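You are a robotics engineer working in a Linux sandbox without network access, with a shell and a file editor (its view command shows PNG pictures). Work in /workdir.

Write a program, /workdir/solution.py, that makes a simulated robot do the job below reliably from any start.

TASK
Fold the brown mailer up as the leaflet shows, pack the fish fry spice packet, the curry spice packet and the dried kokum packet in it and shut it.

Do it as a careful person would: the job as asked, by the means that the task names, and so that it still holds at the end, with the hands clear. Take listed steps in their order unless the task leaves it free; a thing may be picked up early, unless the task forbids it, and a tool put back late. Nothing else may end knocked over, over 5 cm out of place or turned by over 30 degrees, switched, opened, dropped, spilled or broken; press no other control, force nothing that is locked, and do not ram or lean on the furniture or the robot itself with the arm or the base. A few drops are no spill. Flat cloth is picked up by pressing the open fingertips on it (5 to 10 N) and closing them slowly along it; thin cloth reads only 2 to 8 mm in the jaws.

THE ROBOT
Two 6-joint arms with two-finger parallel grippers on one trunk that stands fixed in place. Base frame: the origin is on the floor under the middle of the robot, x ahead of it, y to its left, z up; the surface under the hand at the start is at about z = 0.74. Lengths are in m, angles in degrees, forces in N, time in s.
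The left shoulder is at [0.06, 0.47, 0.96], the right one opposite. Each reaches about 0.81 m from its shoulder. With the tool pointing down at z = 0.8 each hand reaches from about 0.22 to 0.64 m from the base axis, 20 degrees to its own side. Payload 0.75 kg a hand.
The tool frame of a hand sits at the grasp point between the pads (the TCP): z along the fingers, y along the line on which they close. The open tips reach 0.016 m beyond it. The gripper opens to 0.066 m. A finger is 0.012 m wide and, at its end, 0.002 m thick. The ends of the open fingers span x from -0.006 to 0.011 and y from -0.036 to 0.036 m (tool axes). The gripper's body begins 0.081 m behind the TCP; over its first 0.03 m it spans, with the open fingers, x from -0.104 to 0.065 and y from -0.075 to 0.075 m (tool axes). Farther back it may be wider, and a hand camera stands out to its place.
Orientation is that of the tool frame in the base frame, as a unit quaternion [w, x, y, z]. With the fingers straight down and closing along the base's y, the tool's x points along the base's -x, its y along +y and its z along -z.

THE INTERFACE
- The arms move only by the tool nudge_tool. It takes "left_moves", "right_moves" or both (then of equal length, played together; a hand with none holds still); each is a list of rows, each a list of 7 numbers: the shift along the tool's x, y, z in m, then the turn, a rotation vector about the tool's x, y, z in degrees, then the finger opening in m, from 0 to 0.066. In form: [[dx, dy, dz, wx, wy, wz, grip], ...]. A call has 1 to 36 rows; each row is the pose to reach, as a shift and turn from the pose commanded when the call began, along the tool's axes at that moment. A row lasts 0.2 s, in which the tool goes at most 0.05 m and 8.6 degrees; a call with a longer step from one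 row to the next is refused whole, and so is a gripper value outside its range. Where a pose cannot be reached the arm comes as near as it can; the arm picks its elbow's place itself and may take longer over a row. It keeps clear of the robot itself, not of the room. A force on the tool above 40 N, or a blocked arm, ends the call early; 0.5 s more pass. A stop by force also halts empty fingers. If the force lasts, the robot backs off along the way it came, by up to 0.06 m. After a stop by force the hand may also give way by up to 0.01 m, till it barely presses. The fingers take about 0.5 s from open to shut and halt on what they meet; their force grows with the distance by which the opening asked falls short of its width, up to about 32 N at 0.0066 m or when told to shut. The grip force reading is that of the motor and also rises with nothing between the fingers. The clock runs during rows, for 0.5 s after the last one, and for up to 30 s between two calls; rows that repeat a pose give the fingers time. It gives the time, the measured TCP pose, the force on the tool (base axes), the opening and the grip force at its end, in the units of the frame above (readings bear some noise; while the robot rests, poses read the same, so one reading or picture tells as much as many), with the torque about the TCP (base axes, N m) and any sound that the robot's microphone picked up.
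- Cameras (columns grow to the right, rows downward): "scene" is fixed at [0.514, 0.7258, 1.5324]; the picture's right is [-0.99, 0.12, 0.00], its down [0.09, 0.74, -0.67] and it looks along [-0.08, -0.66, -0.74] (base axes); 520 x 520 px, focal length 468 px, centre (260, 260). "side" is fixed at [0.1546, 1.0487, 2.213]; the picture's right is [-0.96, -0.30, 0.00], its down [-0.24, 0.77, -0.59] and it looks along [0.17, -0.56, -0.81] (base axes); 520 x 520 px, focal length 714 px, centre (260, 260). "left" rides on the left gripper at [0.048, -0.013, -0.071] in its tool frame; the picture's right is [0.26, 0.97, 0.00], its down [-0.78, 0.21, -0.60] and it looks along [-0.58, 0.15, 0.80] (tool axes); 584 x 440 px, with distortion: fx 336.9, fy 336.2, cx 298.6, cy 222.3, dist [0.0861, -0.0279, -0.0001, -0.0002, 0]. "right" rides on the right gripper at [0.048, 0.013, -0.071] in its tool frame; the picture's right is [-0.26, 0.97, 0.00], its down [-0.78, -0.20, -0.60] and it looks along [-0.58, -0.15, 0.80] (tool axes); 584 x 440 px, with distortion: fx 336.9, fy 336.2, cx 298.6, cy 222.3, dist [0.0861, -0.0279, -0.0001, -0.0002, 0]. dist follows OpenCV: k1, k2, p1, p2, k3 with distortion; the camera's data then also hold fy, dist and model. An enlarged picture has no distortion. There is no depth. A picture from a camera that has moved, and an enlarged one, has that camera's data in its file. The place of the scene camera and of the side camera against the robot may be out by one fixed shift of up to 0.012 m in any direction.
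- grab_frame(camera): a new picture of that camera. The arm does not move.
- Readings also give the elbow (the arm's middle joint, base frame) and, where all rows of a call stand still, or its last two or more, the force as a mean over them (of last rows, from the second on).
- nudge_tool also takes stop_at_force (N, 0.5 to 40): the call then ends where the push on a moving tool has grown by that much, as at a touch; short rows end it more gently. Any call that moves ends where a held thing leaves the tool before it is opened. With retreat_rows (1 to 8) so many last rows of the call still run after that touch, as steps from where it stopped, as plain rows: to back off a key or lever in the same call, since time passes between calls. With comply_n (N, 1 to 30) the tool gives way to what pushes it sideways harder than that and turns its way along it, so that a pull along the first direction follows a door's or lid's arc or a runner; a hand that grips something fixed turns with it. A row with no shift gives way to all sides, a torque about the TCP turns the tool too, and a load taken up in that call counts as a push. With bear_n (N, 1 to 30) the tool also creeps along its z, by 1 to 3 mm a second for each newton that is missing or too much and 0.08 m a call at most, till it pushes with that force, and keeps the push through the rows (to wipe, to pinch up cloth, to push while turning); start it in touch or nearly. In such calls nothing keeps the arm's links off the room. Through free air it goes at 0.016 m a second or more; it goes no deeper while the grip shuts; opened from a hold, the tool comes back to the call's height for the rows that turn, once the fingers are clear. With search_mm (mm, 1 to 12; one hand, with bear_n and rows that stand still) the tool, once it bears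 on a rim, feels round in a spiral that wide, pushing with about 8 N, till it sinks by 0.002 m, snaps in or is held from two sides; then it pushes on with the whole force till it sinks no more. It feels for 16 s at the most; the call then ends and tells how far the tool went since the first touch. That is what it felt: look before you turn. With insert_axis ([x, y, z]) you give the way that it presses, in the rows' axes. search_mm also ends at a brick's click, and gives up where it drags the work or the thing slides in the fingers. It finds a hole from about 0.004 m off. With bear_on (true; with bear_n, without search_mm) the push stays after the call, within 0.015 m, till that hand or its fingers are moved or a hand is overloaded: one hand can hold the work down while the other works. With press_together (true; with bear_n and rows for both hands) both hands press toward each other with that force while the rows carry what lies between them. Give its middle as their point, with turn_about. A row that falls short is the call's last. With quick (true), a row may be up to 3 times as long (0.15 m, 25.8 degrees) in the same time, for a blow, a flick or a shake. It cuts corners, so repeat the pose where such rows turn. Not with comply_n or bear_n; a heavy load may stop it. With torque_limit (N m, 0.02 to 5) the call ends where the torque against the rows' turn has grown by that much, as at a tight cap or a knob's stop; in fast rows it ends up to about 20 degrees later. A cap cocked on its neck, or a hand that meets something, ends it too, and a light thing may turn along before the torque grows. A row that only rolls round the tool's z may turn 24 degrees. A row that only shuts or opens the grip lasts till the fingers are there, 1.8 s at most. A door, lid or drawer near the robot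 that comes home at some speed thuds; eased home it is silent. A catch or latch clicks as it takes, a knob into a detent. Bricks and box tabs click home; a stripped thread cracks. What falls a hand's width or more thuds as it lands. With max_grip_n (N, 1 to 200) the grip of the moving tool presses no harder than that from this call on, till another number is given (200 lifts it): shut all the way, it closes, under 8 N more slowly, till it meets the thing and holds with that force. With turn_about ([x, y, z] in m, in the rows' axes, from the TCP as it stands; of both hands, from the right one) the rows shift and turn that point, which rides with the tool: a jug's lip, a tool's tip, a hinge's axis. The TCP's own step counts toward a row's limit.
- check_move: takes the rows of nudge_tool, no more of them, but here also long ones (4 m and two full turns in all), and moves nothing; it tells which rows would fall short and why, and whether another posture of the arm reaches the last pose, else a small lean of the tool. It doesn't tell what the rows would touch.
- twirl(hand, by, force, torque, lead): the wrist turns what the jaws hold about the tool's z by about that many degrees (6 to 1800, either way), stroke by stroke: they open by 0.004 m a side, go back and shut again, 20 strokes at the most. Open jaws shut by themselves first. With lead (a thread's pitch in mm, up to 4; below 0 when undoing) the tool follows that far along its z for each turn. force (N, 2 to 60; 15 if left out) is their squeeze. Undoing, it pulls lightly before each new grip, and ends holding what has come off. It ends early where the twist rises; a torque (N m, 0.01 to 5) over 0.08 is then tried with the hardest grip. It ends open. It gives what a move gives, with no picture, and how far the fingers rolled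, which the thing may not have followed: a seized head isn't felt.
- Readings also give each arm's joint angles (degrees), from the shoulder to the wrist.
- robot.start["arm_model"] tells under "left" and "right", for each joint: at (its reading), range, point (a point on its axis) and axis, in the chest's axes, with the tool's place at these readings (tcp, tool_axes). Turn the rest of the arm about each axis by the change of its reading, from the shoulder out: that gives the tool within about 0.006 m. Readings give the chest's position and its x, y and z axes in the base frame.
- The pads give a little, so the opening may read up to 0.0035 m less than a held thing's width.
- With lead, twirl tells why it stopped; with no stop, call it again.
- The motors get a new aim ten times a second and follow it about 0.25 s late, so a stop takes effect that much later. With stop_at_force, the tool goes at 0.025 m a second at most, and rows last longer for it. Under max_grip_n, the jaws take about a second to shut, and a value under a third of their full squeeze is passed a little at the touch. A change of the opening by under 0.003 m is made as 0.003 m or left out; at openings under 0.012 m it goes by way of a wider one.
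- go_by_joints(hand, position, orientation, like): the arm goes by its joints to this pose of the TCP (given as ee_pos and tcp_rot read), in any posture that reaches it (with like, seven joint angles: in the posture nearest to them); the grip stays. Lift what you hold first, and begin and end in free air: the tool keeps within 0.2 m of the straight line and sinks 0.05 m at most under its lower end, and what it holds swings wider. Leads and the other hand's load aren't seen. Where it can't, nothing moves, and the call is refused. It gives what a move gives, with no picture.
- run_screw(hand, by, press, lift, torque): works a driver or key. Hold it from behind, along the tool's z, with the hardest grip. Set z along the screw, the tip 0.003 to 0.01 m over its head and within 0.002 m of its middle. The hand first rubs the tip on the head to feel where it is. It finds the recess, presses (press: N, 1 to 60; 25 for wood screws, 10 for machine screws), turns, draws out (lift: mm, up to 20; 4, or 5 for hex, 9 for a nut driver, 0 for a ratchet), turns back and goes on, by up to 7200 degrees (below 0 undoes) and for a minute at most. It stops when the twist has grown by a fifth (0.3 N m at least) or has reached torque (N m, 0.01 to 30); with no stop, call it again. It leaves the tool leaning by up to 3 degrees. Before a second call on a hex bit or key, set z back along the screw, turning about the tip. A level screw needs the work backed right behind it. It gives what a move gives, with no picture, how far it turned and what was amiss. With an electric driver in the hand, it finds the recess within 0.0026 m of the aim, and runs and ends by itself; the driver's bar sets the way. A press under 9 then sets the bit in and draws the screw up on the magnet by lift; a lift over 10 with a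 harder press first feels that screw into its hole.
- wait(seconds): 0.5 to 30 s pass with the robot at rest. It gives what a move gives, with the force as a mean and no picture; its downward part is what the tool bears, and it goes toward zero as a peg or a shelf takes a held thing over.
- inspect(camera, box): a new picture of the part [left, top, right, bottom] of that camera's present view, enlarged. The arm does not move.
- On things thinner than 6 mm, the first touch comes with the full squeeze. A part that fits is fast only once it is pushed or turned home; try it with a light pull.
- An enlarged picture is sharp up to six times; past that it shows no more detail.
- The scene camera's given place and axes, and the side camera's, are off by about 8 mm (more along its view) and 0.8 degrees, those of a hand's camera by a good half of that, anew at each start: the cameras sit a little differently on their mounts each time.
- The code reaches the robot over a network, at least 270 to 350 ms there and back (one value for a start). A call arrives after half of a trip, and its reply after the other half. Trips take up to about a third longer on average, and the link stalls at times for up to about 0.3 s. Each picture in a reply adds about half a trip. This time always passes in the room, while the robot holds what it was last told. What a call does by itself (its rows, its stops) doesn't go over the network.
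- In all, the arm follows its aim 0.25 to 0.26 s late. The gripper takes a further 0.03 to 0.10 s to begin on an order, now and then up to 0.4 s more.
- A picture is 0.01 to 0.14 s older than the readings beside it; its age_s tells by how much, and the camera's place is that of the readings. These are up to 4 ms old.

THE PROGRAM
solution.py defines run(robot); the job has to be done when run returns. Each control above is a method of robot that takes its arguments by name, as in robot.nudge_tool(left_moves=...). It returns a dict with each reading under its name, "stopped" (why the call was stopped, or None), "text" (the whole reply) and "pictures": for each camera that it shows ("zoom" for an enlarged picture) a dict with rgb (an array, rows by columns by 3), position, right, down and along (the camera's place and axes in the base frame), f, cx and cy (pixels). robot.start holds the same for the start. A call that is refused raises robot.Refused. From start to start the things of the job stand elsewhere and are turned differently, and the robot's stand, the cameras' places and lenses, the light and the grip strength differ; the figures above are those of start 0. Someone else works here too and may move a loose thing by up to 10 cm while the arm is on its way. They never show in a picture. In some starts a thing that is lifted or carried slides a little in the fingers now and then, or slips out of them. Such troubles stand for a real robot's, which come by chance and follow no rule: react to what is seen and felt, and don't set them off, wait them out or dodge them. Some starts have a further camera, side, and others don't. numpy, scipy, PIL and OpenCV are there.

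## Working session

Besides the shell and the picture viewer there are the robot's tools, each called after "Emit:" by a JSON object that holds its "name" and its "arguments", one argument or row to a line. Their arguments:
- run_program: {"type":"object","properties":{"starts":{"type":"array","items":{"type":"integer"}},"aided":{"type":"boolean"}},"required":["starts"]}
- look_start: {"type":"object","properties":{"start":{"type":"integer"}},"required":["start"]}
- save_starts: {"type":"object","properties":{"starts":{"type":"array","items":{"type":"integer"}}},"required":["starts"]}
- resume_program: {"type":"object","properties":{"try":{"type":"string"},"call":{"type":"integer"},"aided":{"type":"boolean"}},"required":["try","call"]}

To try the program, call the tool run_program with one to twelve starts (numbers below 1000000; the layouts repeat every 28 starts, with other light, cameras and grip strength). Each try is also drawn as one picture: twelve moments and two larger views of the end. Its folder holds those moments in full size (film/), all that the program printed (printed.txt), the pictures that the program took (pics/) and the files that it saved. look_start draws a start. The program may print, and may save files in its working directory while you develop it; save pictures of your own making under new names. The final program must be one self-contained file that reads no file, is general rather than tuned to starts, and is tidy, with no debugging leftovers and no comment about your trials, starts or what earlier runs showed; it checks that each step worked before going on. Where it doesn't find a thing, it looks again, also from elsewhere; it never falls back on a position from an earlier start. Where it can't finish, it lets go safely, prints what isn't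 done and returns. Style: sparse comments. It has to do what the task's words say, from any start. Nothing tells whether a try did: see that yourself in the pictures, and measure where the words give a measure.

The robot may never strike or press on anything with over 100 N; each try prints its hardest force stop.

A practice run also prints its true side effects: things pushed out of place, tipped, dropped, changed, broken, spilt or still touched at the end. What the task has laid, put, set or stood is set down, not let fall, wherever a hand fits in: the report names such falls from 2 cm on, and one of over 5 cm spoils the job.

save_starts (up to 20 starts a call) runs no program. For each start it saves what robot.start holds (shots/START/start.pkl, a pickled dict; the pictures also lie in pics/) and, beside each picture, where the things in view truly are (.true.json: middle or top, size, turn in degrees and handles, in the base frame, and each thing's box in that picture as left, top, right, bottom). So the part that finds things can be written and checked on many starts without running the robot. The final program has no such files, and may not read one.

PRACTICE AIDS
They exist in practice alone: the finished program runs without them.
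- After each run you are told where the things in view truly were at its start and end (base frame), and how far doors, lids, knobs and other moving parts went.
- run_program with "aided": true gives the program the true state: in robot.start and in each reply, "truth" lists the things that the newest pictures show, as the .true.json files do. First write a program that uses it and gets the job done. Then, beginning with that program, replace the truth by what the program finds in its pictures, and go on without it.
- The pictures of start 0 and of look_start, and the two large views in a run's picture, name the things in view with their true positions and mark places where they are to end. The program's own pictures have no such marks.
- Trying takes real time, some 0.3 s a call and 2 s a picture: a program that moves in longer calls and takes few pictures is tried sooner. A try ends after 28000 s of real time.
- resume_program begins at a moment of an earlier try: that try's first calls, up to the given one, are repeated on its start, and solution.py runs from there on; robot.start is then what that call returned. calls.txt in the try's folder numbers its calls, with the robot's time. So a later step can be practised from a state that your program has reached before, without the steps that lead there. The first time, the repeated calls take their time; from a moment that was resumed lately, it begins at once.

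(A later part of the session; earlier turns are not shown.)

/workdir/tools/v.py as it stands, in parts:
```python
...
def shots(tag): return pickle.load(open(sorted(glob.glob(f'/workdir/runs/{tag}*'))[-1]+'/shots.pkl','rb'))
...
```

```bash
cd /workdir; ./nt 067_start5 | sed -n '/left_side2/,$p' | sed -E 's/ (lid|tuck|[lr]wing|[lr]be|[lr]fe|front|back)=[^ ]*//g' | cut -c1-135 | grep -v -E 'hover|landed|closed|pushed|flap free'; python3 - <<'E'
import pickle
B=pickle.load(open('/workdir/runs/067_start5/before.pkl','rb'));S=pickle.load(open('/workdir/runs/067_start5/shots.pkl','rb'))
print([(i,S[b['shot']]['n']) for i,b in enumerate(B)][12:36])
E
```

```text
273 501s >> left_side2
275 look l 134 2 3 .6
280 pried -8.2/1.3 1.2/1.8 53.2/68.1 | 457 195 -1 -13/0 lin=45 lout=11 ltop=16
283 look l 85/85/m60/m70 2 0 1.6 ltop=4? lin=15(18)?
286 rolled | 456 195 -1 -12/0 lin=133 lout=90 ltop=19
286 528s >> left_latch2
288 pinched up [-18.9 109.3 14.6] low [-18.9 101.3 14.6] F [-. . -1.] click 0 | 455 196 -1 -11/0 lin=122 lout=90 ltop=58
291 dragged up [-20.1 120.2 11.4] low [-20.1 101.2 11.4] F [-1. -5. 4.] click 0 | 454 197 -1 -11/0 lin=120 lout=90 ltop=60
296 pressed up [32.5 103.6 77.2] low [-10.2 95.3 54.6] F [-5. -8. 30.] click 0 | 454 198 -1 -10/0 lin=107 lout=90 ltop=70
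298 pressed up [31.2 102.1 75.9] low [-11.6 96.7 53.5] F [-5. -9. 23.] click 0 | 454 198 -1 -10/0 lin=105 lout=90 ltop=75
302 pinched up [-19.1 110.8 12.6] low [-19. 102.8 12.6] F [1. 2. 1.] click 0 | 453 198 0 -10/0 lin=118 lout=90 ltop=62
305 dragged up [-19.1 121.3 11.1] low [-19. 102.3 11.1] F [1. -4. 4.] click 0 | 453 199 -1 -10/0 lin=118 lout=90 ltop=62
310 pressed up [32.2 105.8 76.8] low [-9.8 97.5 54.6] F [-5. -9. 25.] click 1 | 453 199 -1 -10/0 lin=100 lout=90 ltop=80
315 588s >> right_ears
317 look l 120/m108 4 2 .6 lout=88 ltop=82(80)? lin=98(100)?
320 wall held 8.4 | 450 199 -1 -10/0 lin=100 lout=90 ltop=80
321 carried | 449 199 -1 -10/0 lin=100 lout=90 ltop=80
323 carried | 354 246 -1 -5/0 lin=101 lout=90 ltop=80
325 look r 131/m129 1 6 1.2 lout=87(90) ltop=82(80)? lin=98(101)
328 flap pinched 3.4 | 357 250 0 -3/0 lin=101 lout=90 ltop=80
331 look r 132/128/131/m117/m114/m111 2 5 .5 lout=89(90) ltop=85(79)? lin=99(101)?
334 flap pinched 4.2 | 359 251 -1 -2/0 lin=101 lout=90 ltop=79
338 flap pinched 3.4 | 360 252 -1 -2/0 lin=101 lout=90 ltop=79
341 look r 128/130/125 1 6 .7 lout=91(90) ltop=84(79)? lin=99(101)?
344 flap pinched 3.8 | 361 252 0 -1/0 lin=101 lout=90 ltop=79
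345 655s >> right_flap
347 look r 163 1 8 1.0 lout=93(90) ltop=83(79)? lin=100(101)?
348 carried | 357 258 21 -2/11 lin=101 lout=90 ltop=79
350 under | 357 259 22 -2/11 lin=102 lout=90 ltop=79 rin=2 rout=4 rtop=2
351 carried | 356 257 0 -1/1 lin=101 lout=90 ltop=79 rin=10 rout=16 rtop=10
352 raised | 356 257 -1 -1/0 lin=102 lout=90 ltop=79 rin=6 rout=69 rtop=7
355 look r 56/135/m41/m123 3 6 .1 lout=93(90)? ltop=82(79)? lin=100(102)? rout=31 rin=3(1)?
355 676s >> right_side
358 carried | 321 107 -1 1/0 lin=102 lout=90 ltop=78
362 look l 105/m92 4 4 1.2 lout=90(90) ltop=82(77)? lin=100(102)? rout=31
367 look r 111/m90 3 8 1.3 lout=89(90) ltop=78(95)? lin=102(85)? rout=29 rin=3(1)?
hold off [-1. -3. 5.]
370 rolled | 321 111 -1 1/0 lin=85 lout=90 ltop=95 rin=56 rout=90 rtop=99
370 707s >> right_latch
372 pinched up [-18.2 -103.3 15.7] low [-18.2 -95.3 15.7] F [1. 2. -.] click 0 | 321 111 -1 1/0 lin=85 lout=90 ltop=95 rin=111 rout=90 
375 dragged up [-21.1 -117. 12.4] low [-21.1 -96.1 12.6] F [. 6. 5.] click 0 | 321 110 -1 1/0 lin=85 lout=90 ltop=95 rin=102 rout=90 rt
380 pressed up [31.8 -99.7 74.3] low [-10.6 -91.8 51.1] F [-2. 6. 26.] click 1 | 321 110 -1 1/0 lin=85 lout=90 ltop=95 rin=86 rout=90 r
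384 734s >> pack
386 look r 74 5 7 1.1 lout=90 ltop=84(95)? lin=100? rout=88(90) rtop=82(94)? rin=98(86)?
glance fish .95 5 5 -1 1 curr .94 10 6 -6 1 drie .74 17 5 -11 1
glance fish .96 6 5 -0 1 curr .81 11 5 -5 0 drie .35 36 5 -33 -42
394 down [-.8 .3 -1.4] | 320 111 0 1/0 lout=90 ltop=95 rin=86 rout=90 rtop=94
395 gripped 55.5 | 320 111 0 1/0 lout=90 ltop=95 rin=86 rout=90 rtop=94
400 laid [-2.1 .1 .8] w 55.5 | 320 111 -1 1/0 lin=86 lout=90 ltop=94 rin=86 rtop=94
404 look r 111/m82 5 7 1.4 lout=89 ltop=89(94)? lin=95? rout=88(90) rtop=81(93)? rin=98(86)?
inside fish fry .9637539255141973 3 5 1 1 in box [1. 3. 11.] yaw 93 tilt 0
glance curr .96 8 7 -2 1 drie .98 14 6 -4 1
410 down [-.8 -1.1 .2] | 321 112 -1 1/0 lin=86 lout=90 ltop=94
411 gripped 55.5 | 321 112 -1 1/0 lin=86 lout=90 ltop=94
416 laid [.1 -.7 .5] w 55.5 | 321 112 -1 1/0 lin=86 ltop=94 rin=86 rout=90 rtop=93
420 look r 126/m111 1 5 1.3 lout=91 ltop=89(93)? lin=92 rout=89(90) rtop=81(93)? rin=97(86)?
inside curry .9597990973726787 2 5 1 1 in box [3. -3. 27.] yaw 90 tilt 0
glance drie .97 8 5 -1 1
427 down [-1.1 -.4 -.2] | 322 112 -1 1/0 lin=86 lout=90 ltop=93
428 gripped 55.5 | 322 112 -1 1/0 lin=86 lout=90 ltop=93
432 laid [-.6 -1. .7] w 55.5 | 322 112 -1 1/0 lin=86 lout=90 ltop=93 rin=86 rout=90 rtop=93
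436 look r 115 2 4 1.5 lout=91 ltop=89(93)? lin=92 rout=89(90) rtop=80(93)? rin=96(86)?
inside dried kokum .9684314658243002 2 5 2 1 in box [-2. -3. 43.] yaw 90 tilt 0
437 821s >> fold_tuck
442 look l 73/m60 0 2 1.4 lout=89 ltop=89(93)? lin=92? rout=92(90) rtop=86(93)? rin=94(86)?
hold off [5. 1. 11.]
445 pinched 1.9 | 321 111 0 1/0 rin=85 rout=90 rtop=95
447 farthest w 1.9 | 321 111 0 1/0 lin=86 ltop=93 rin=84 rout=90 rtop=95
452 look l -7/84/88/88/m-7/m27/m70/m73 3 3 1.9 lout=88 ltop=89? lin=92? rout=93(90) rtop=87(95)? rin=91(84)?
452 857s >> left_wing
455 flap pinched 4.2 | 321 103 -1 2/0 ltop=92 rin=84 rout=90 rtop=95
457 872s >> right_wing
462 look r 118/m106 5 6 .9 lout=90(90) ltop=92(94)? lin=88(87)? rout=89 rtop=85(95)? rin=92?
hold off [3. 5. 8.]
465 flap pinched .0 | 316 113 -1 0/0 lin=85 lout=90 ltop=95 rin=86 rtop=94
468 look r 60/71/55/m83/m89/m47 5 7 1.5 lout=92(90) ltop=94(95)? lin=87(85)? rout=88 rtop=83? rin=93?
471 flap pinched 4.6 | 310 113 0 -4/0 lin=85 lout=90 ltop=95 rtop=93
475 914s >> shut
477 look l 52/m95 4 1 2.0 lout=86(90) ltop=96(93)? lin=92(86)? rout=92 rtop=90? rin=88?
479 astride | 324 118 -1 -12/0 lin=86 lout=90 ltop=93 rtop=93
480 tuck in | 324 118 -1 -12/0 lin=86 lout=90 ltop=93 rtop=93
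481 ((50, 116, .036, .038), array([-. , -. , .002])) | 322 118 -1 -11/0 lin=86 lout=90 ltop=93 rtop=93
482 ((66, 111, .036, .035), array([-.001, -. , .002])) | 322 118 -1 -11/0 lin=86 lout=90 ltop=93
483 ((73, .036, -12), array([.004, -. , .003])) | 322 119 -1 -11/0 lin=86 lout=90 ltop=93
484 ((82, .036, 0), array([.003, .001, .002])) | 322 119 -1 -11/0 lin=86 lout=90 ltop=93
485 ((91, .036, 8), array([.003, .001, .001])) | 322 119 -1 -11/0 lin=86 lout=90 ltop=93
486 pressed 1 | 321 121 -1 -11/0 lin=86 lout=90 ltop=93 rtop=93
487 left | 321 121 -1 -11/0 lin=86 lout=90 ltop=93 rtop=93
489 look l 22/61/97/98/m2/m45/m70/m64 6 2 1.3 lout=89(90) ltop=93(93)? lin=94(86)? rout=90 rtop=90(93)? rin=88?
491 945s >> end
[(12, 66), (13, 77), (14, 82), (15, 90), (16, 98), (17, 106), (18, 114), (19, 123), (20, 128), (21, 136), (22, 144), (23, 151), (24, 156), (25, 163), (26, 170), (27, 177), (28, 182), (29, 189), (30, 194), (31, 203), (32, 207), (33, 214), (34, 219), (35, 224)]
```

```bash
cd /workdir && wc -l src/*.py && cat mk.sh && cat src/a_core.py
```

```text
  292 src/a_core.py
   52 src/b_model.py
  378 src/c_sight.py
   58 src/d_packets.py
  780 src/m_steps.py
   87 src/z_dev.py
 1647 total
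#!/usr/bin/env python3
# ./mk.sh [stop=STAGE] [from=RUNPREFIX:CHECKPOINT[:STAGE]]
import sys,glob,pickle,base64,ast
o=dict(a.split('=') for a in sys.argv[1:]); s=''.join(open(f).read() for f in sorted(glob.glob('/workdir/src/*.py'))); R=None
if 'from' in o:
    r,c,*st=o['from'].split(':'); d=sorted(glob.glob(f'/workdir/runs/{r}*'))[-1]; b=pickle.load(open(d+'/check.pkl','rb'))[c]; R=((st or [c])[0],base64.b64encode(b).decode()); print('resume',d.split('/')[-1],'call',pickle.loads(b)['n'])
s+=f'TRIES={o.get("tries",2)}\nSTOP={o.get("stop")!r}\nRESUME={R!r}\n'; ast.parse(s); open('/workdir/solution.py','w').write(s)
"""Folds a roll-end mailer, packs three packets into it and shuts it."""
import re
from itertools import product

import cv2
import numpy as np
from scipy.linalg import block_diag
from scipy.ndimage import gaussian_filter1d, minimum_filter1d
from scipy.optimize import least_squares
from scipy.spatial.transform import Rotation

TABLE = 0.74
OPEN = 0.066
TIP = np.array([0.0028, 0, 0.016])
UP = np.array([0.0, 0.0, 1.0])


class Trouble(Exception):
    """A step that could not be done."""


def rot(vector):
    return cv2.Rodrigues(np.asarray(vector, float))[0]


def rotvec(matrix):
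    return Rotation.from_matrix(matrix).as_rotvec()


def rot_y(degrees):
    c, s = np.cos(np.radians(degrees)), np.sin(np.radians(degrees))
    return np.array([[c, 0, s], [0, 1, 0], [-s, 0, c]])


def rot_z(degrees):
    c, s = np.cos(np.radians(degrees)), np.sin(np.radians(degrees))
    return np.array([[c, -s, 0], [s, c, 0], [0, 0, 1]])


def tool(heading, tilt=0, roll=0):
    """Tool axes: the fingers lean out of the vertical by tilt, towards heading."""
    return rot_z(heading) @ rot_y(180 - tilt) @ rot_z(roll)


def lowest(axes):
    """How far a fingertip's lowest corner lies under its middle."""
    return np.abs(axes[2, :2]) @ [0.0047, 0.002]


def between(a, b, step, turn):
    """Poses (position, axes, opening) after a, up to b, in even steps."""
    w = rotvec(a[1].T @ b[1])
    n = int(np.ceil(max(1, np.linalg.norm(b[0] - a[0]) / step, np.degrees(np.linalg.norm(w)) / turn)))
    return [(a[0] + (b[0] - a[0]) * t, a[1] @ rot(w * t), a[2] + (b[2] - a[2]) * t)
            for t in np.arange(1, n + 1) / n]


# ---------------------------------------------------------------- arms

class Arm:
    """One arm, with its sag, joint friction and softness allowed for."""

    UPPER, BEND, FORE, HAND = 0.30594, 11.31, 0.3, 0.1996
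    LOW = np.array([-172, -100, 5, -172, 8, -172])
    HIGH = np.array([172, 68, 175, 172, 123, 172])
    STIFFNESS = np.array([1.1, 5.5, 4.3, 1.0, 1.0, 0.2])

    def __init__(self, rig, name):
        self.rig, self.name = rig, name
        self.side = 1 if name == 'left' else -1
        self.shoulder = np.array([0.06, 0.47 * self.side, 0.96])
        self.error = np.zeros(9)
        self.way = np.zeros(6)
        self.reset(min(OPEN, self.width()))

    def reset(self, grip):
        self.sent, self.aim = (*self.reading(), grip), (*self.read(), grip)
        self.q = self.strained = self.joints()
        self.push, self.unsure = np.zeros(3), True

    def reading(self):
        w, x, y, z = self.rig.state[self.name + '_tcp_rot']
        return np.array(self.rig.state[self.name + '_ee_pos']), Rotation.from_quat([x, y, z, w]).as_matrix()

    def read(self, error=None):
        """Where the tool truly is, given the errors of the six joint readings and of the shoulder's place."""
        error = self.error if error is None else error
        p, axes = self.reading()
        (a, plain), (b, true) = self.links(self.joints())[:2], self.links(self.joints() + error[:6])[:2]
        return p + b - a + error[6:], true @ plain.T @ axes

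    def tip(self, finger=0):
        """Where one fingertip, or the middle between both, truly is."""
        p, axes = self.read()
        return p + axes @ (TIP + [0, self.side * finger * self.width() / 2, 0])

    def joints(self):
        return np.delete(self.rig.state[self.name + '_joint angles'], 2)

    def width(self):
        return self.rig.state[self.name + '_width']

    def force(self):
        return np.array(self.rig.state[self.name + '_contact_force'])

    def links(self, q):
        """Tool position and axes, and each joint's point and axis."""
        waist = rot_z(-self.side * q[0])
        upper = waist @ rot_y(q[1])
        fore = upper @ rot_y(q[2])
        rolled = fore @ rot_z(-self.side * q[3])
        axes = rolled @ rot_y(q[4]) @ rot_z(-self.side * q[5])
        elbow = self.shoulder + upper @ [0.06, 0, 0.3]
        wrist = elbow + fore[:, 2] * self.FORE
        points = np.array([self.shoulder, self.shoulder, elbow, wrist, wrist, wrist])
        spins = np.array([-self.side * UP, waist[:, 1], waist[:, 1], -self.side * fore[:, 2],
                          rolled[:, 1], -self.side * axes[:, 2]])
        return wrist + axes[:, 2] * self.HAND, axes, points, spins

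    def solve(self, p, axes, slack=0):
        """Joint readings for a true tool pose, or None; the last joint may stay short by slack."""
        d = p - self.error[6:] - axes[:, 2] * self.HAND - self.shoulder
        span = np.linalg.norm(d)
        if not 0.12 < span < self.UPPER + self.FORE - 0.006:
            return None
        heading = np.degrees(np.arctan2(d[1], d[0]))
        slope = np.degrees(np.arccos(d[2] / span))
        upper, fore = (np.degrees(np.arccos((a * a + span * span - b * b) / (2 * a * span)))
                       for a, b in ((self.UPPER, self.FORE), (self.FORE, self.UPPER)))
        lift = slope - upper - self.BEND
        m = (rot_z(heading) @ rot_y(slope + fore)).T @ axes
        a, b, c = np.degrees([np.arctan2(m[1, 2], m[0, 2]), np.arccos(np.clip(m[2, 2], -1, 1)),
                              np.arctan2(m[2, 1], -m[2, 0])])
        q = np.array([-self.side * heading, lift, slope + fore - lift, -self.side * a, b, -self.side * c])
        q -= self.error[:6]
        q[5] = np.clip(q[5], -170, 170) if abs(q[5]) < 170 + slack else q[5]
        return q if np.all((q > self.LOW) & (q < self.HIGH)) else None

    def nearest(self, p, axes):
        """Joint readings for a pose, with the tool leaning a little about its tip where that is needed to reach."""
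        tip = p + axes @ TIP
        spin = np.cross(axes[:, 2], tip - self.shoulder)
        for lean in np.arange(0, 12, 0.5):
            leaning = rot(spin * np.radians(lean) / np.linalg.norm(spin)) @ axes
            q = self.solve(tip - leaning @ TIP, leaning, 9)
            if q is not None:
                if lean or abs(q[5]) == 170: say('LEAN', self.name, lean, q[5].round(), tip.round(2))  #dev
                return q
        raise Trouble(f'the {self.name} hand cannot reach {p.round(2)}')

    def pointing(self, tip):
        """An easy pose with the shut fingers' tip at a point."""
        out = (tip - self.shoulder)[:2]
        axes = tool(np.degrees(np.arctan2(out[1], out[0])), np.interp(np.linalg.norm(out), (0.45, 0.72), (8, 40)))
        return tip - axes @ TIP, axes, 0.0

    def viewing(self, point, heading, slant, distance):
        """Pose from which the hand's camera sees a point between the open fingers."""
        axes = tool(heading, slant - 27)
        p = point - axes @ (np.array([-0.455, 0.117 * self.side, 0.883]) * distance + [0.048, -0.013 * self.side, -0.071])
        wrist = p - axes[:, 2] * self.HAND - self.shoulder
        out = np.linalg.norm(wrist[:2])
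        excess = 1 - np.clip(out, 0.165, np.sqrt(0.58 ** 2 - wrist[2] ** 2)) / out
        return p - wrist * [excess, excess, 0], axes, OPEN

    def command(self, pose, push):
        """The pose to ask for so that the arm rests at pose and pushes with push."""
        q = self.nearest(*pose[:2])
        p, _, points, spins = self.links(q)
        lever = np.cross(spins, p - points)
        strained = q + lever @ push / self.STIFFNESS
        self.way = np.clip(self.way + (strained - self.strained) / 0.1, -1, 1)
        self.q, self.strained = q, strained
        elbow, wrist, hand = (np.hypot(*(x - self.shoulder)[:2]) for x in (points[2], points[3], p))
        load = 0.4 * elbow + 0.4 * wrist + 0.2 * hand
        sag = np.array([0, 3.35 * load, 1.35 * (0.7 * wrist + 0.3 * hand - elbow),
                        -1.5 * lever[3, 2], -lever[4, 2], 0])
        friction = np.array([0.15, 0.05 + 2 * load, 0.43, 0.18, 0.2, 0.18])
        return (*self.links(strained - sag + friction * self.way)[:2], pose[2])

    def rows(self, poses, push=(0, 0, 0), step=0.035, turn=7.5, dwell=0):
        """Rows through the poses; the push goes over evenly into the new one."""
        path = [self.aim]
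        for pose in poses:
            path += between(path[-1], pose, step, turn)
        quick = 3 if step > 0.05 else 1
        rows = [self.sent]
        for i, pose in enumerate(path[1:], 1):
            now = self.push + (np.array(push) - self.push) * i / (len(path) - 1)
            rows += between(rows[-1], self.command(pose, now), 0.049 * quick, 8.5 * quick)
        self.aim, self.sent, self.push = path[-1], rows[-1], np.array(push, float)
        return rows[1:] + rows[-1:] * round(dwell / 0.2)

    def go(self, *poses, **options):
        self.rig.go({self: poses}, **options)

    def settle(self):
        """Work off an error that friction has left, by stepping aside and back."""
        error = self.read()[0] - self.aim[0]
        if np.linalg.norm(error) > 0.002:
            self.go(self.shifted(-error * 0.005 / np.linalg.norm(error)), self.aim, step=0.003)

    def grip(self, opening, force=200):
        self.rig.play({self: (self.sent, self.rows([self.shifted(grip=opening)], self.push, dwell=0.4))}, max_grip_n=force)

    def shifted(self, shift=(0, 0, 0), grip=None):
        return self.aim[0] + shift, self.aim[1], self.aim[2] if grip is None else grip

    def route(self, pose):
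        """Poses on the straight way in joint space to a pose."""
        goal = self.nearest(*pose[:2])
        n = int(np.abs(goal - self.q).max() / 17) + 1
        poses = []
        for t in np.arange(1, n + 1) / n:
            p, axes = self.links(self.q + (goal - self.q) * t + self.error[:6])[:2]
            p += self.error[6:]
            p[2] = max(p[2], min(pose[0][2], self.aim[0][2]))
            poses.append((p, axes, pose[2]))
        return poses

    def travel(self, pose):
        self.rig.travel({self: pose})

    def jump(self, pose):
        """Go by joints, after which the commanded pose is known exactly."""
        p, axes, _ = self.command(pose, np.zeros(3))
        x, y, z, w = map(float, Rotation.from_matrix(axes).as_quat())
        self.rig.call('go_by_joints', hand=self.name, position=p.tolist(), orientation=[w, x, y, z],
                      like=np.insert(self.q, 2, 0).tolist())
        self.sent, self.aim, self.push = (p, axes, self.aim[2]), (*pose[:2], self.aim[2]), np.zeros(3)
        self.unsure = False
        self.rig.log([self])  #dev


class Rig:
    """The robot's two arms and its latest readings."""

    def __init__(self, robot):
        self.robot, self.state = robot, robot.start
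        self.left, self.right = Arm(self, 'left'), Arm(self, 'right')
        self.clicks = 0

    def call(self, control, **arguments):
        try:
            self.state = getattr(self.robot, control)(**arguments)
        except self.robot.Refused as refusal:
            self.restart()
            raise Trouble(f'a move was refused: {refusal}') from None

    def restart(self):
        for arm in (self.left, self.right):
            arm.reset(arm.aim[2])

    def play(self, moves, **options):
        """Play the rows of one or both arms: {arm: (pose commanded before, rows)}."""
        count = max(len(rows) for _, rows in moves.values())
        left = {arm: [start] + rows + rows[-1:] * (count - len(rows)) for arm, (start, rows) in moves.items()}
        while count > 0:
            call = {arm.name + '_moves': [
                [*map(float, (*(axes.T @ (q - p)), *np.degrees(rotvec(axes.T @ r)), np.clip(grip, 0, OPEN)))]
                for q, r, grip in rows[:36]] for arm, ((p, axes, _), *rows) in left.items()}
            self.call('nudge_tool', **call, **options)
            self.log(moves)  #dev
            self.clicks += 'click' in self.state.get('heard', '')
            for arm in moves:
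                arm.unsure |= any(key.startswith(arm.name + ' hand out of reach') for key in self.state)
            stop = self.state['stopped']
            if not stop:
                left = {arm: rows[36:] for arm, rows in left.items()}
            elif 'left the tool' in stop:
                row = int(re.search(r'row (\d+)', stop)[1])
                left = {arm: left[arm][max(1, row - 1):] if arm in left else [arm.sent] * (count + 2 - max(2, row))
                        for arm in (self.left, self.right)}
                left = {arm: [(*arm.reading(), rows[0][2])] + rows for arm, rows in left.items()}
            else:
                self.restart()
                raise Trouble('a move was cut short')
            count = min(map(len, left.values())) - 1

    def go(self, paths, push=(0, 0, 0), **options):
        """Move one or both arms through their poses: {arm: poses}."""
        self.play({arm: (arm.sent, arm.rows(poses, push[arm] if isinstance(push, dict) else push, **options))
                   for arm, poses in paths.items()})

    def travel(self, goals):
        """Move one or both arms quickly through free air: {arm: pose}."""
        self.play({arm: (arm.sent, arm.rows(arm.route(pose), step=0.09, turn=22, dwell=0.2))
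                   for arm, pose in goals.items()}, quick=True)
        for arm in goals:
            if arm.unsure or np.linalg.norm(arm.read()[0] - arm.aim[0]) > 0.009:
                note('jump', arm.name, arm.unsure, ((arm.read()[0] - arm.aim[0]) * 1e3).round())  #dev
                arm.jump(arm.aim)
```

```bash
cd /workdir && cat src/b_model.py src/c_sight.py
```

```text
# ---------------------------------------------------------------- the mailer's shape

def die_cut():
    """Panels of the flat blank: parent, a point on the crease, its axis, outline.

    The frame's origin is the middle of the base; x runs from front to back, y to the left.
    """
    def rect(x0, x1, y0, y1):
        return [(x0, y0), (x1, y0), (x1, y1), (x0, y1)]

    panels = {
        'base': (None, None, None, rect(-0.0515, 0.0515, -0.103, 0.103)),
        'front': ('base', (-0.0515, 0), (0, 1), rect(-0.125, -0.0515, -0.1, 0.1)),
        'back': ('base', (0.0515, 0), (0, -1), rect(0.0515, 0.125, -0.1, 0.1)),
        'lid': ('back', (0.125, 0), (0, -1), rect(0.125, 0.224, -0.0924, 0.0924)),
        'tuck': ('lid', (0.224, 0), (0, -1), [(0.224, -0.088), (0.272, -0.088), (0.286, -0.082), (0.292, -0.068),
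                                              (0.292, 0.068), (0.286, 0.082), (0.272, 0.088), (0.224, 0.088)]),
    }
    ear = [(0.0545, 0.1), (0.1225, 0.1), (0.1225, 0.12), (0.105, 0.148), (0.0545, 0.148)]
    for n, s in (('l', 1), ('r', -1)):
        for name, parent, outline in (
                ('fe', 'front', [(-x, y) for x, y in ear]),
                ('be', 'back', ear),
                ('out', 'base', rect(-0.053, 0.053, 0.1032, 0.1763)),
                ('top', n + 'out', rect(-0.049, 0.049, 0.1763, 0.1833)),
                ('in', n + 'top', [(-0.049, 0.1833), (0.049, 0.1833), (0.0465, 0.2555), (-0.0465, 0.2555)]),
                ('wing', 'lid', [(0.127, 0.0924), (0.217, 0.0924), (0.194, 0.156), (0.17, 0.155), (0.143, 0.126)])):
            panels[n + name] = (parent, (0, s * outline[0][1]), (s, 0), [(x, s * y) for x, y in outline])
    return panels


PANELS = die_cut()
HALF = 0.0015


def frames(angles):
    """Turn and shift of each panel, for crease angles in degrees."""
    result = {'base': (np.eye(3), UP * HALF)}
    for name, (parent, point, axis, _) in PANELS.items():
        if parent:
            axes, shift = result[parent]
            turn, point = rot(np.radians(angles.get(name, 0)) * np.array([*axis, 0])), np.array([*point, 0])
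            result[name] = (axes @ turn, shift + axes @ (point - turn @ point))
    return result


def on(angles, name, x, y, z=0.0):
    """Where a point of the flat blank gets to."""
    axes, shift = frames(angles)[name]
    return axes @ [x, y, z] + shift


# ---------------------------------------------------------------- fitting shapes to pictures

class Picture:
    """A camera picture as brightness and warmth of colour, with the dark robot masked out."""

    def __init__(self, shot):
        self.rgb = shot['rgb']
        self.place = np.array(shot['position'], float)
        self.axes = np.column_stack([shot['right'], shot['down'], shot['along']])
        self.focal = np.array([shot['f'], shot.get('fy', shot['f'])])
        self.centre = np.array([shot['cx'], shot['cy']]) - 0.5
        self.bend = shot.get('dist', (0, 0))[:2]
        self.logs = np.log(cv2.GaussianBlur(self.rgb.astype(np.float32), (0, 0), 0.7) + 4)
        self.light = self.logs.mean(2)
        self.warm = self.logs[..., 0] - self.logs[..., 2]
        tint = np.maximum(0, cv2.GaussianBlur(self.warm, (0, 0), 2) - np.percentile(self.warm, 20) - 0.05)
        dark = (self.light + 3 * tint < np.percentile(self.light, 75) - 0.9).astype(np.uint8)
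        dark = cv2.morphologyEx(dark, cv2.MORPH_OPEN, np.ones((7, 7)))
        self.free = 1 - cv2.dilate(dark, np.ones((9, 9))).astype(np.float32)

    def pixels(self, points):
        """Where points given in the camera's axes appear."""
        flat = points[..., :2] / np.maximum(points[..., 2:], 1e-3)
        square = np.minimum((flat ** 2).sum(-1, keepdims=True), 1.5)
        return flat * (1 + self.bend[0] * square + self.bend[1] * square ** 2) * self.focal + self.centre

    def hide(self, points):
        """Mask out a solid whose corners are given in the camera's axes."""
        hull = cv2.convexHull(self.pixels(points).round().astype(np.int32))
        cv2.fillConvexPoly(self.free, hull, 0)
        cv2.polylines(self.free, [hull], True, 0, 7)

    def sample(self, layer, pixels):
        flat = pixels.reshape(len(pixels), -1, 2).astype(np.float32)
        values = cv2.remap(layer, flat[..., 0], flat[..., 1], cv2.INTER_LINEAR)
        return values.reshape(pixels.shape[:-1] + layer.shape[2:])

    def across(self, ends, normals, offsets, *layers):
        """Mean profiles of the layers across line pieces."""
        line = ends[:, :1] + (ends[:, 1:] - ends[:, :1]) * np.linspace(0, 1, 9)[:, None]
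        grid = line[:, :, None] + (offsets[..., None] * normals[:, None])[:, None]
        return [self.sample(layer, grid).mean(1) for layer in layers]


def drop(profiles, width):
    """Height of a downward step at each place of the profiles."""
    return -2.5 * width * gaussian_filter1d(profiles, width, axis=1, order=1)


def dip(profiles, width):
    return 2.8 * width ** 2 * gaussian_filter1d(profiles, width, axis=1, order=2)


def peaks(scores, offsets, count=5):
    """Offsets and heights of each profile's highest peaks."""
    before, here, after = scores[:, :-2], scores[:, 1:-1], scores[:, 2:]
    heights = np.where((here > before) & (here >= after) & (before > 0) & (after > 0), here, 0)
    places = offsets[:, 1:-1] + (offsets[:, 1:2] - offsets[:, :1]) * (before - after) / np.minimum(
        2 * (before - 2 * here + after), -1e-6)
    best = np.argsort(-heights, 1)[:, :count]
    return np.take_along_axis(places, best, 1), np.take_along_axis(heights, best, 1)


def associate(slopes, places, odds, noise, mean, cov, beam=60):
    """Kalman filter over the pieces that follows the likeliest choices among their peaks."""
    means, covs, scores = mean[None], cov[None], np.zeros(1)
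    for i in np.argsort(-odds.max(1) ** 2 / (odds.sum(1) + 1)):
        gains = covs @ slopes[i]
        spread = (gains @ slopes[i] + noise[i] ** 2)[:, None]
        errors = places[i] - (means @ slopes[i])[:, None]
        options = np.log(odds[i] + 1e-9) - errors ** 2 / (2 * spread) - np.log(2 * np.pi * spread) / 2
        options = np.column_stack([options, np.full(len(means), MISSED)])
        settled = spread < 4 * noise[i] ** 2
        options[settled & (options < options.max(1, keepdims=True))] = -np.inf
        options += scores[:, None]
        best = np.argsort(-options.ravel())[:beam]
        parent, choice = np.divmod(best[options.ravel()[best] > options.max() - 25], options.shape[1])
        step = gains[parent] / spread[parent] * (choice < odds.shape[1])[:, None]
        means = means[parent] + step * errors[parent, choice % odds.shape[1]][:, None]
        covs = covs[parent] - step[:, :, None] * gains[parent][:, None]
        scores = options[parent, choice]
    return means[0], covs[0], scores[0]


MISSED = -0.7


def fit(picture, shape, mean, cov, limit=60, rounds=3):
    """Improve an estimate so that the shape's lines lie on those of the picture.

    shape(x) picks line pieces and returns a function that gives their ends in the camera's axes,
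    a point on the inner side of each, and a function that rates profiles across them.
    """
    x, result = mean, (mean, cov, 0.0)
    for turn in range(rounds):
        ends_at, inner, rate = shape(x)
        points = ends_at(x)
        ends = picture.pixels(points)
        middle, run = ends.mean(1), ends[:, 1] - ends[:, 0]
        length = np.linalg.norm(run, axis=1)
        normals = run[:, ::-1] * [1, -1] / (length[:, None] + 1e-9)
        normals *= np.where(((picture.pixels(inner) - middle) * normals).sum(1) > 0, -1, 1)[:, None]
        slopes = np.column_stack([((picture.pixels(ends_at(x + 1e-5 * e)).mean(1) - middle) * normals).sum(1) / 1e-5
                                  for e in np.eye(len(x))])
        doubt = np.sqrt(((slopes @ cov) * slopes).sum(1))
        reach = np.clip(3 * doubt, 5, limit) if turn < rounds - 1 else np.full(len(doubt), 5)
        spacing = np.clip(0.0008 * picture.focal[0] / np.maximum(points[:, :, 2].mean(1), 0.02), 1, 2.5)
        offsets = spacing[:, None] * np.arange(-reach.max() - 6, reach.max() + 7)
        scores, worth, noise = rate(ends, normals, offsets)
        scores = scores * (np.abs(offsets) < (reach + 3 * spacing)[:, None])
        places, heights = peaks(scores, offsets)
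        odds = worth[:, None] * np.minimum(heights, 1.3) ** 2 * np.minimum(length / 15, 1)[:, None]
        use = (points[:, :, 2].min(1) > 0.03) & (length > 4) & (odds.max(1) > 0.5)
        if not use.any():
            break
        step, after, score = associate(slopes[use], places[use], odds[use], (noise * spacing)[use], mean - x, cov)
        picture.shown = ends, normals, use, places, odds, slopes @ step  #dev
        x = x + step
        result = x, after, score
    return result


def cut_lines():
    """Short pieces of the blank's edges and creases: panel, both ends, outward direction, is a crease."""
    pieces = []
    for index, (name, (_, _, _, outline)) in enumerate(PANELS.items()):
        corners = np.array(outline)
        hinges = [(np.array(point), np.array(axis)) for other, (parent, point, axis, _) in PANELS.items()
                  if parent and name in (other, parent)]
        for a, b in zip(corners, np.roll(corners, -1, 0)):
            length = np.linalg.norm(b - a)
            way = (b - a) / length
            out = way[::-1] * [1, -1]
            out *= np.sign(out @ (a - corners.mean(0)))
            crease = [i for i, (point, axis) in enumerate(hinges) if abs(axis @ out) < 1e-6 and abs((a - point) @ out) < 1e-3]
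            if length < 0.018 or crease and (name == 'base' or crease[0] > 0):
                continue
            cuts = np.linspace(0.003, length - 0.003, max(1, round(length / 0.024)) + 1)
            pieces += [(index, [a + way * s, a + way * t], out, bool(crease)) for s, t in zip(cuts, cuts[1:])]
    base = list(PANELS).index('base')
    pieces += [(base, [(-0.009, y), (0.009, y)], (0, np.sign(y)), True) for y in (SLOT, -SLOT)]
    panel, ends, out, crease = map(np.array, zip(*pieces))
    return panel, np.pad(ends, ((0, 0), (0, 0), (0, 1))), np.pad(out, ((0, 0), (0, 1))), crease


SLOT = 0.0972
LINES = cut_lines()


def depths(rays, axes, shifts):
    """How far along the rays, in their own lengths, each panel is met."""
    result = np.full((len(PANELS), len(rays)), np.inf)
    for i, (_, _, _, outline) in enumerate(PANELS.values()):
        t = (shifts[i] @ axes[i][:, 2]) / (rays @ axes[i][:, 2] + 1e-12)
        local = ((rays * t[:, None] - shifts[i]) @ axes[i])[:, None, :2] - outline
        sides = np.roll(outline, -1, 0) - np.array(outline)
        turns = np.sign(sides[:, 0] * local[..., 1] - sides[:, 1] * local[..., 0])
        inside = (np.abs(turns.sum(1)) == len(outline)) & (t > 0)
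        result[i, inside] = t[inside]
    return result


def mailer_shape(picture, placed, angles):
    """The mailer's visible lines; placed(x) gives each panel's axes and shift in the camera's axes."""
    def shape(x):
        panel, ends, out, crease = LINES
        bend = np.clip(np.r_[0, angles(x)][panel], -100, 100) * crease
        axes, shifts = placed(x)
        middle = np.einsum('nij,nj->ni', axes[panel], ends.mean(1)) + shifts[panel]
        outward = np.einsum('nij,nj->ni', axes[panel], out)
        facing = -np.sign((axes[panel][:, :, 2] * middle).sum(1))
        distance = np.linalg.norm(middle, axis=1)
        seen = depths(middle, axes, shifts).min(0) > 1 - 0.005 / distance
        backed = np.isfinite(depths(middle + outward * 0.004, axes, shifts).min(0))
        slant = -(outward * middle).sum(1) / distance * ~crease
        mitre = UP - out * np.tan(np.radians(bend / 2))[:, None]
        pick = np.r_[np.flatnonzero(seen), np.flatnonzero(seen & (slant > 0.25))]
        cut = np.arange(len(pick)) >= seen.sum()
        side = np.where((slant[pick] > 0) & ~cut, -1, 1) * facing[pick]
        ends = ends[pick] + (side[:, None] * HALF * mitre[pick])[:, None]
        panel, crease, backed, bent = panel[pick], crease[pick], backed[pick], np.abs(bend[pick]) > 20

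        def ends_at(y):
            axes, shifts = placed(y)
            return np.einsum('nij,nkj->nki', axes[panel], ends) + shifts[panel][:, None]

        def rate(pixels, normals, offsets):
            light, warm, free = picture.across(pixels, normals, offsets, picture.light, picture.warm, picture.free)
            outline = (1.5 * drop(warm, 1.6) - 0.5 * drop(warm, 4.5)) / 0.18
            line = dip(light, 1.8) / np.where(crease, 0.06, 0.15)[:, None]
            step = drop(light, 1.2) / 0.2
            scores = np.select([kind[:, None] for kind in (cut, crease & bent, crease, backed)],
                               [0.6 * step, 0.5 * line + 1.5 * np.abs(step), line, np.maximum(line, np.abs(step))], outline)
            scores = scores * (minimum_filter1d(free, 5, axis=1) > 0.8)
            return scores, np.where(crease | backed | cut, 15, 40), np.where(backed & ~crease, 1.3, 0.9)

        return ends_at, (middle - outward * 0.004)[pick], rate
    return shape


def finger_edge(side, front, outer, back):
    """Point on one of an open finger's four long edges, so far back from its tip, in the tool's axes."""
    return [0.0075 + 0.215 * back if front else -0.002 - 0.346 * back,
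            side * (0.0357 + 0.4 * back if outer else 0.033 + 0.092 * back), 0.016 - back]


def finger_shape(picture, seen):
    """The outline of the open fingers; seen(x, points) takes points from the tool's axes to the camera's."""
    ends = []
    for side in (1, -1):
        ends += [[finger_edge(side, edge, edge, back + step) for step in (0.001, 0.008)]
                 for edge in (True, False) for back in (0, 0.008, 0.016, 0.024)]
        ends += [[(x + step, side * 0.033, 0.016) for step in (0, 0.0038)] for x in (-0.001, 0.0028)]
    ends = np.array(ends)
    back = 0.02 - ends[:, :, 2].mean(1)
    inner = np.column_stack([np.full(len(ends), 0.003), np.sign(ends[:, 0, 1]) * (0.034 + 0.2 * back), 0.016 - back])

    def rate(pixels, normals, offsets):
        light, = picture.across(pixels, normals, offsets, picture.light)
        within = ((pixels > 3) & (pixels < np.array(picture.light.shape[::-1]) - 4)).all((1, 2))
        return -drop(light, 1.0) / 0.7 * within[:, None], np.full(len(light), 60), np.full(len(light), 0.8)

    return lambda x: (lambda y: seen(y, ends), seen(x, inner), rate)


def covered(picture, axes, shifts):
    """Warmth of the unmasked pixels within the outline of panels that are given in the camera's axes."""
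    mask = np.zeros(picture.free.shape, np.uint8)
    for (_, _, _, outline), turn, shift in zip(PANELS.values(), axes, shifts):
        cv2.fillConvexPoly(mask, picture.pixels(outline @ turn[:, :2].T + shift).round().astype(np.int32), 1)
    return picture.warm[mask * picture.free > 0.5]


def find_mailer(picture, place, axes, angles, guess, shift, turn):
    """The place and turn near a guess at which the mailer's outline best matches a picture."""
    panel, ends, out, crease = LINES
    pick = ~crease | (np.abs(np.r_[0, list(angles.values())][panel]) > 20)
    turns, shifts = (np.array(a)[panel[pick]] for a in zip(*frames(angles).values()))
    layers = np.dstack([cv2.GaussianBlur(picture.warm, (0, 0), 2), picture.free])

    def rate(pose, xs, width):
        spots = np.array([(pose[0] + x, pose[1] + y, TABLE) for x in xs for y in xs]) - place
        inner, outer = (picture.sample(layers, picture.pixels(
            (spots @ axes)[:, None] + (np.einsum('nij,nj->ni', turns, (ends.mean(1) + d * out)[pick]) + shifts)
            @ rot_z(pose[2]).T @ axes)) for d in (-width, width))
        scores = (np.clip(inner[..., 0] - outer[..., 0], -0.2, 0.2) * inner[..., 1] * outer[..., 1]).sum(1)
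        return scores.max(), (*(spots[scores.argmax()] + place)[:2], pose[2])

    def best(pose, shift, turn, width):
        return sorted((rate((*pose[:2], pose[2] + yaw), np.arange(-shift, shift + 1e-6, width), width)
                       for yaw in np.arange(-turn, turn + 1, 400 * width)), reverse=True)

    return np.array(max(best(pose, 0.012, 4, 0.004)[0] for _, pose in best(guess, shift, turn, 0.012)[:4])[1])


class Scene:
    """One joint estimate of the arms' and cameras' errors, the mailer's place and its creases' angles."""

    CREASES = list(PANELS)[1:]
    ARM = [0.4, 0.4, 0.5, 2.5, 2.5, 2.5] + [0.0025] * 3 + [0.005] * 3 + [0.005] * 3
    JITTER = [0.0008] * 3 + [0.003] * 3
    POSE = slice(30, 33)

    def __init__(self, rig):
        self.rig = rig
        self.cov = np.diag(self.ARM * 2 + [1, 1, 90] + [0.2] * len(self.CREASES)) ** 2
        self.x = np.zeros(len(self.cov))
        self.mounted, self.level = set(), {}

    @property
    def pose(self):
        return self.x[self.POSE].copy()

    @property
    def angles(self):
        return dict(zip(self.CREASES, self.x[33:]))

    def assume(self, index, value, doubt):
        self.x[index] = value
        self.cov[index] = self.cov[:, index] = 0
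        self.cov[index, index] = doubt ** 2

    def expect(self, doubt, **angles):
        for name, angle in angles.items():
            self.assume(33 + self.CREASES.index(name), angle, doubt)

    def expect_pose(self, pose=None, shift=0.006, turn=2.5):
        for i, (value, doubt) in enumerate(zip(self.pose if pose is None else pose, (shift, shift, turn))):
            self.assume(30 + i, value, doubt)

    def camera(self, arm, picture):
        """Functions of the estimate: the camera's place and axes in the tool's frame and in the room."""
        p, axes = arm.reading()
        place, turned = axes.T @ (picture.place - p), axes.T @ picture.axes
        first = 0 if arm.side > 0 else 15

        def on_tool(x):
            return place + x[first + 9:first + 12], rot(x[first + 12:first + 15]) @ turned

        def in_room(x):
            (p, axes), (c, view) = arm.read(x[first:first + 9]), on_tool(x)
            jitter = np.r_[x[len(self.x):], np.zeros(6)]
            return p + axes @ c + jitter[:3], rot(jitter[3:6]) @ axes @ view

        return on_tool, in_room

    def snap(self, arm):
        """Take a picture with the fingers open; the first ones also show how the camera sits on the hand."""
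        picture = Picture(self.rig.robot.grab_frame(camera=arm.name)['pictures'][arm.name])
        on_tool, in_room = self.camera(arm, picture)

        def seen(x, points):
            place, axes = on_tool(x)
            return (points - place) @ axes

        if arm not in self.mounted:
            x, cov, score = fit(picture, finger_shape(picture, seen), self.x, self.cov)
            note(f'fingers {score:.0f}')  #dev
            if score > 25:
                self.x, self.cov = x, cov
                self.mounted.add(arm)
        for side in (1, -1):
            picture.hide(seen(self.x, np.array([finger_edge(side, front, outer, back) for front in (True, False)
                                                for outer in (True, False) for back in (0, 0.055)])))
        self.latest = picture, in_room
        return self.latest

    def packet(self, name, height):
        """Fit a packet to the latest picture."""
        picture, in_room = self.latest
        return find_packet(picture, *in_room(self.x), name, height)

    def loosen(self):
        """Allow for the mailer having shifted and its raised panels having settled."""
        raised = [on(self.angles, name, *np.mean(PANELS[name][3], 0))[2] > 0.004 for name in self.CREASES]
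        self.cov += np.diag(np.r_[np.zeros(30), 0.003, 0.003, 1, 3 * np.array(raised)]) ** 2

    def look(self, arm, shift=0.11, turn=28, **guesses):
        """Fit the mailer to a new picture from this hand, and tell whether it was made out.

        It may have gone by shift and turn. Guesses give for some creases a row of angles to start from, the likeliest last.
        """
        picture, in_room = self.snap(arm)
        n, fits, before = len(self.x), [], (self.x, self.cov)

        def placed(x):
            place, axes = in_room(x)
            yaw, origin = rot_z(x[32]), np.array([x[30], x[31], TABLE])
            turns, shifts = map(np.array, zip(*frames(dict(zip(self.CREASES, x[33:]))).values()))
            return axes.T @ yaw @ turns, (shifts @ yaw.T + origin - place) @ axes

        BEFORE.append(dict(x=self.x.copy(), cov=self.cov.copy(), shot=len(SHOTS) - 1, guesses=dict(guesses, shift=shift, turn=turn), level=dict(self.level)))  #dev
        starts = [dict(zip(guesses, angles)) for angles in zip(*guesses.values())] or [{}]
        spot = find_mailer(picture, *in_room(self.x), {**self.angles, **starts[-1]}, self.pose, shift, turn)
        far = np.abs((spot - self.pose) / [0.005, 0.005, 2.5]).max() > 1
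        for moved, angles in product((False, True) if far else (False,), starts):
            self.x, self.cov = (a.copy() for a in before)
            self.expect(9, **angles)
            if moved:
                self.expect_pose(spot, 0.02, 3)
            x, cov, score = fit(picture, mailer_shape(picture, placed, lambda x: x[33:n]), np.r_[self.x, np.zeros(6)],
                                block_diag(self.cov, np.diag(self.JITTER) ** 2), 25 if moved else 60)
            warmth = covered(picture, *placed(x))
            card = np.clip((warmth - self.level.get(arm.name, -np.inf)) / 0.05, -1, 1).sum() / 400
            fits.append((score + card * (arm.name in self.level) - 12 * moved, score, x[:n], cov[:n, :n], warmth))
            fits[-1] += (getattr(picture, 'shown', None), moved)  #dev
        _, score, x, cov, warmth = max(fits, key=lambda result: result[0])[:5]
        self.scores = ['%s%.0f' % ('m' * f[-1], f[0] - max(fits, key=lambda result: result[0])[0] + score) for f in fits]  #dev
        self.picture, self.score, picture.shown, self.card = picture, score, *max(fits, key=lambda result: result[0])[5:]  #dev
        found = score >= 24
        self.x, self.cov = (x, cov) if found else before
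        if found:
            self.level[arm.name] = np.percentile(warmth, 35) - 0.085
            self.rig.left.error, self.rig.right.error = x[:9], x[15:24]
        self.report(arm)  #dev
        return found
```

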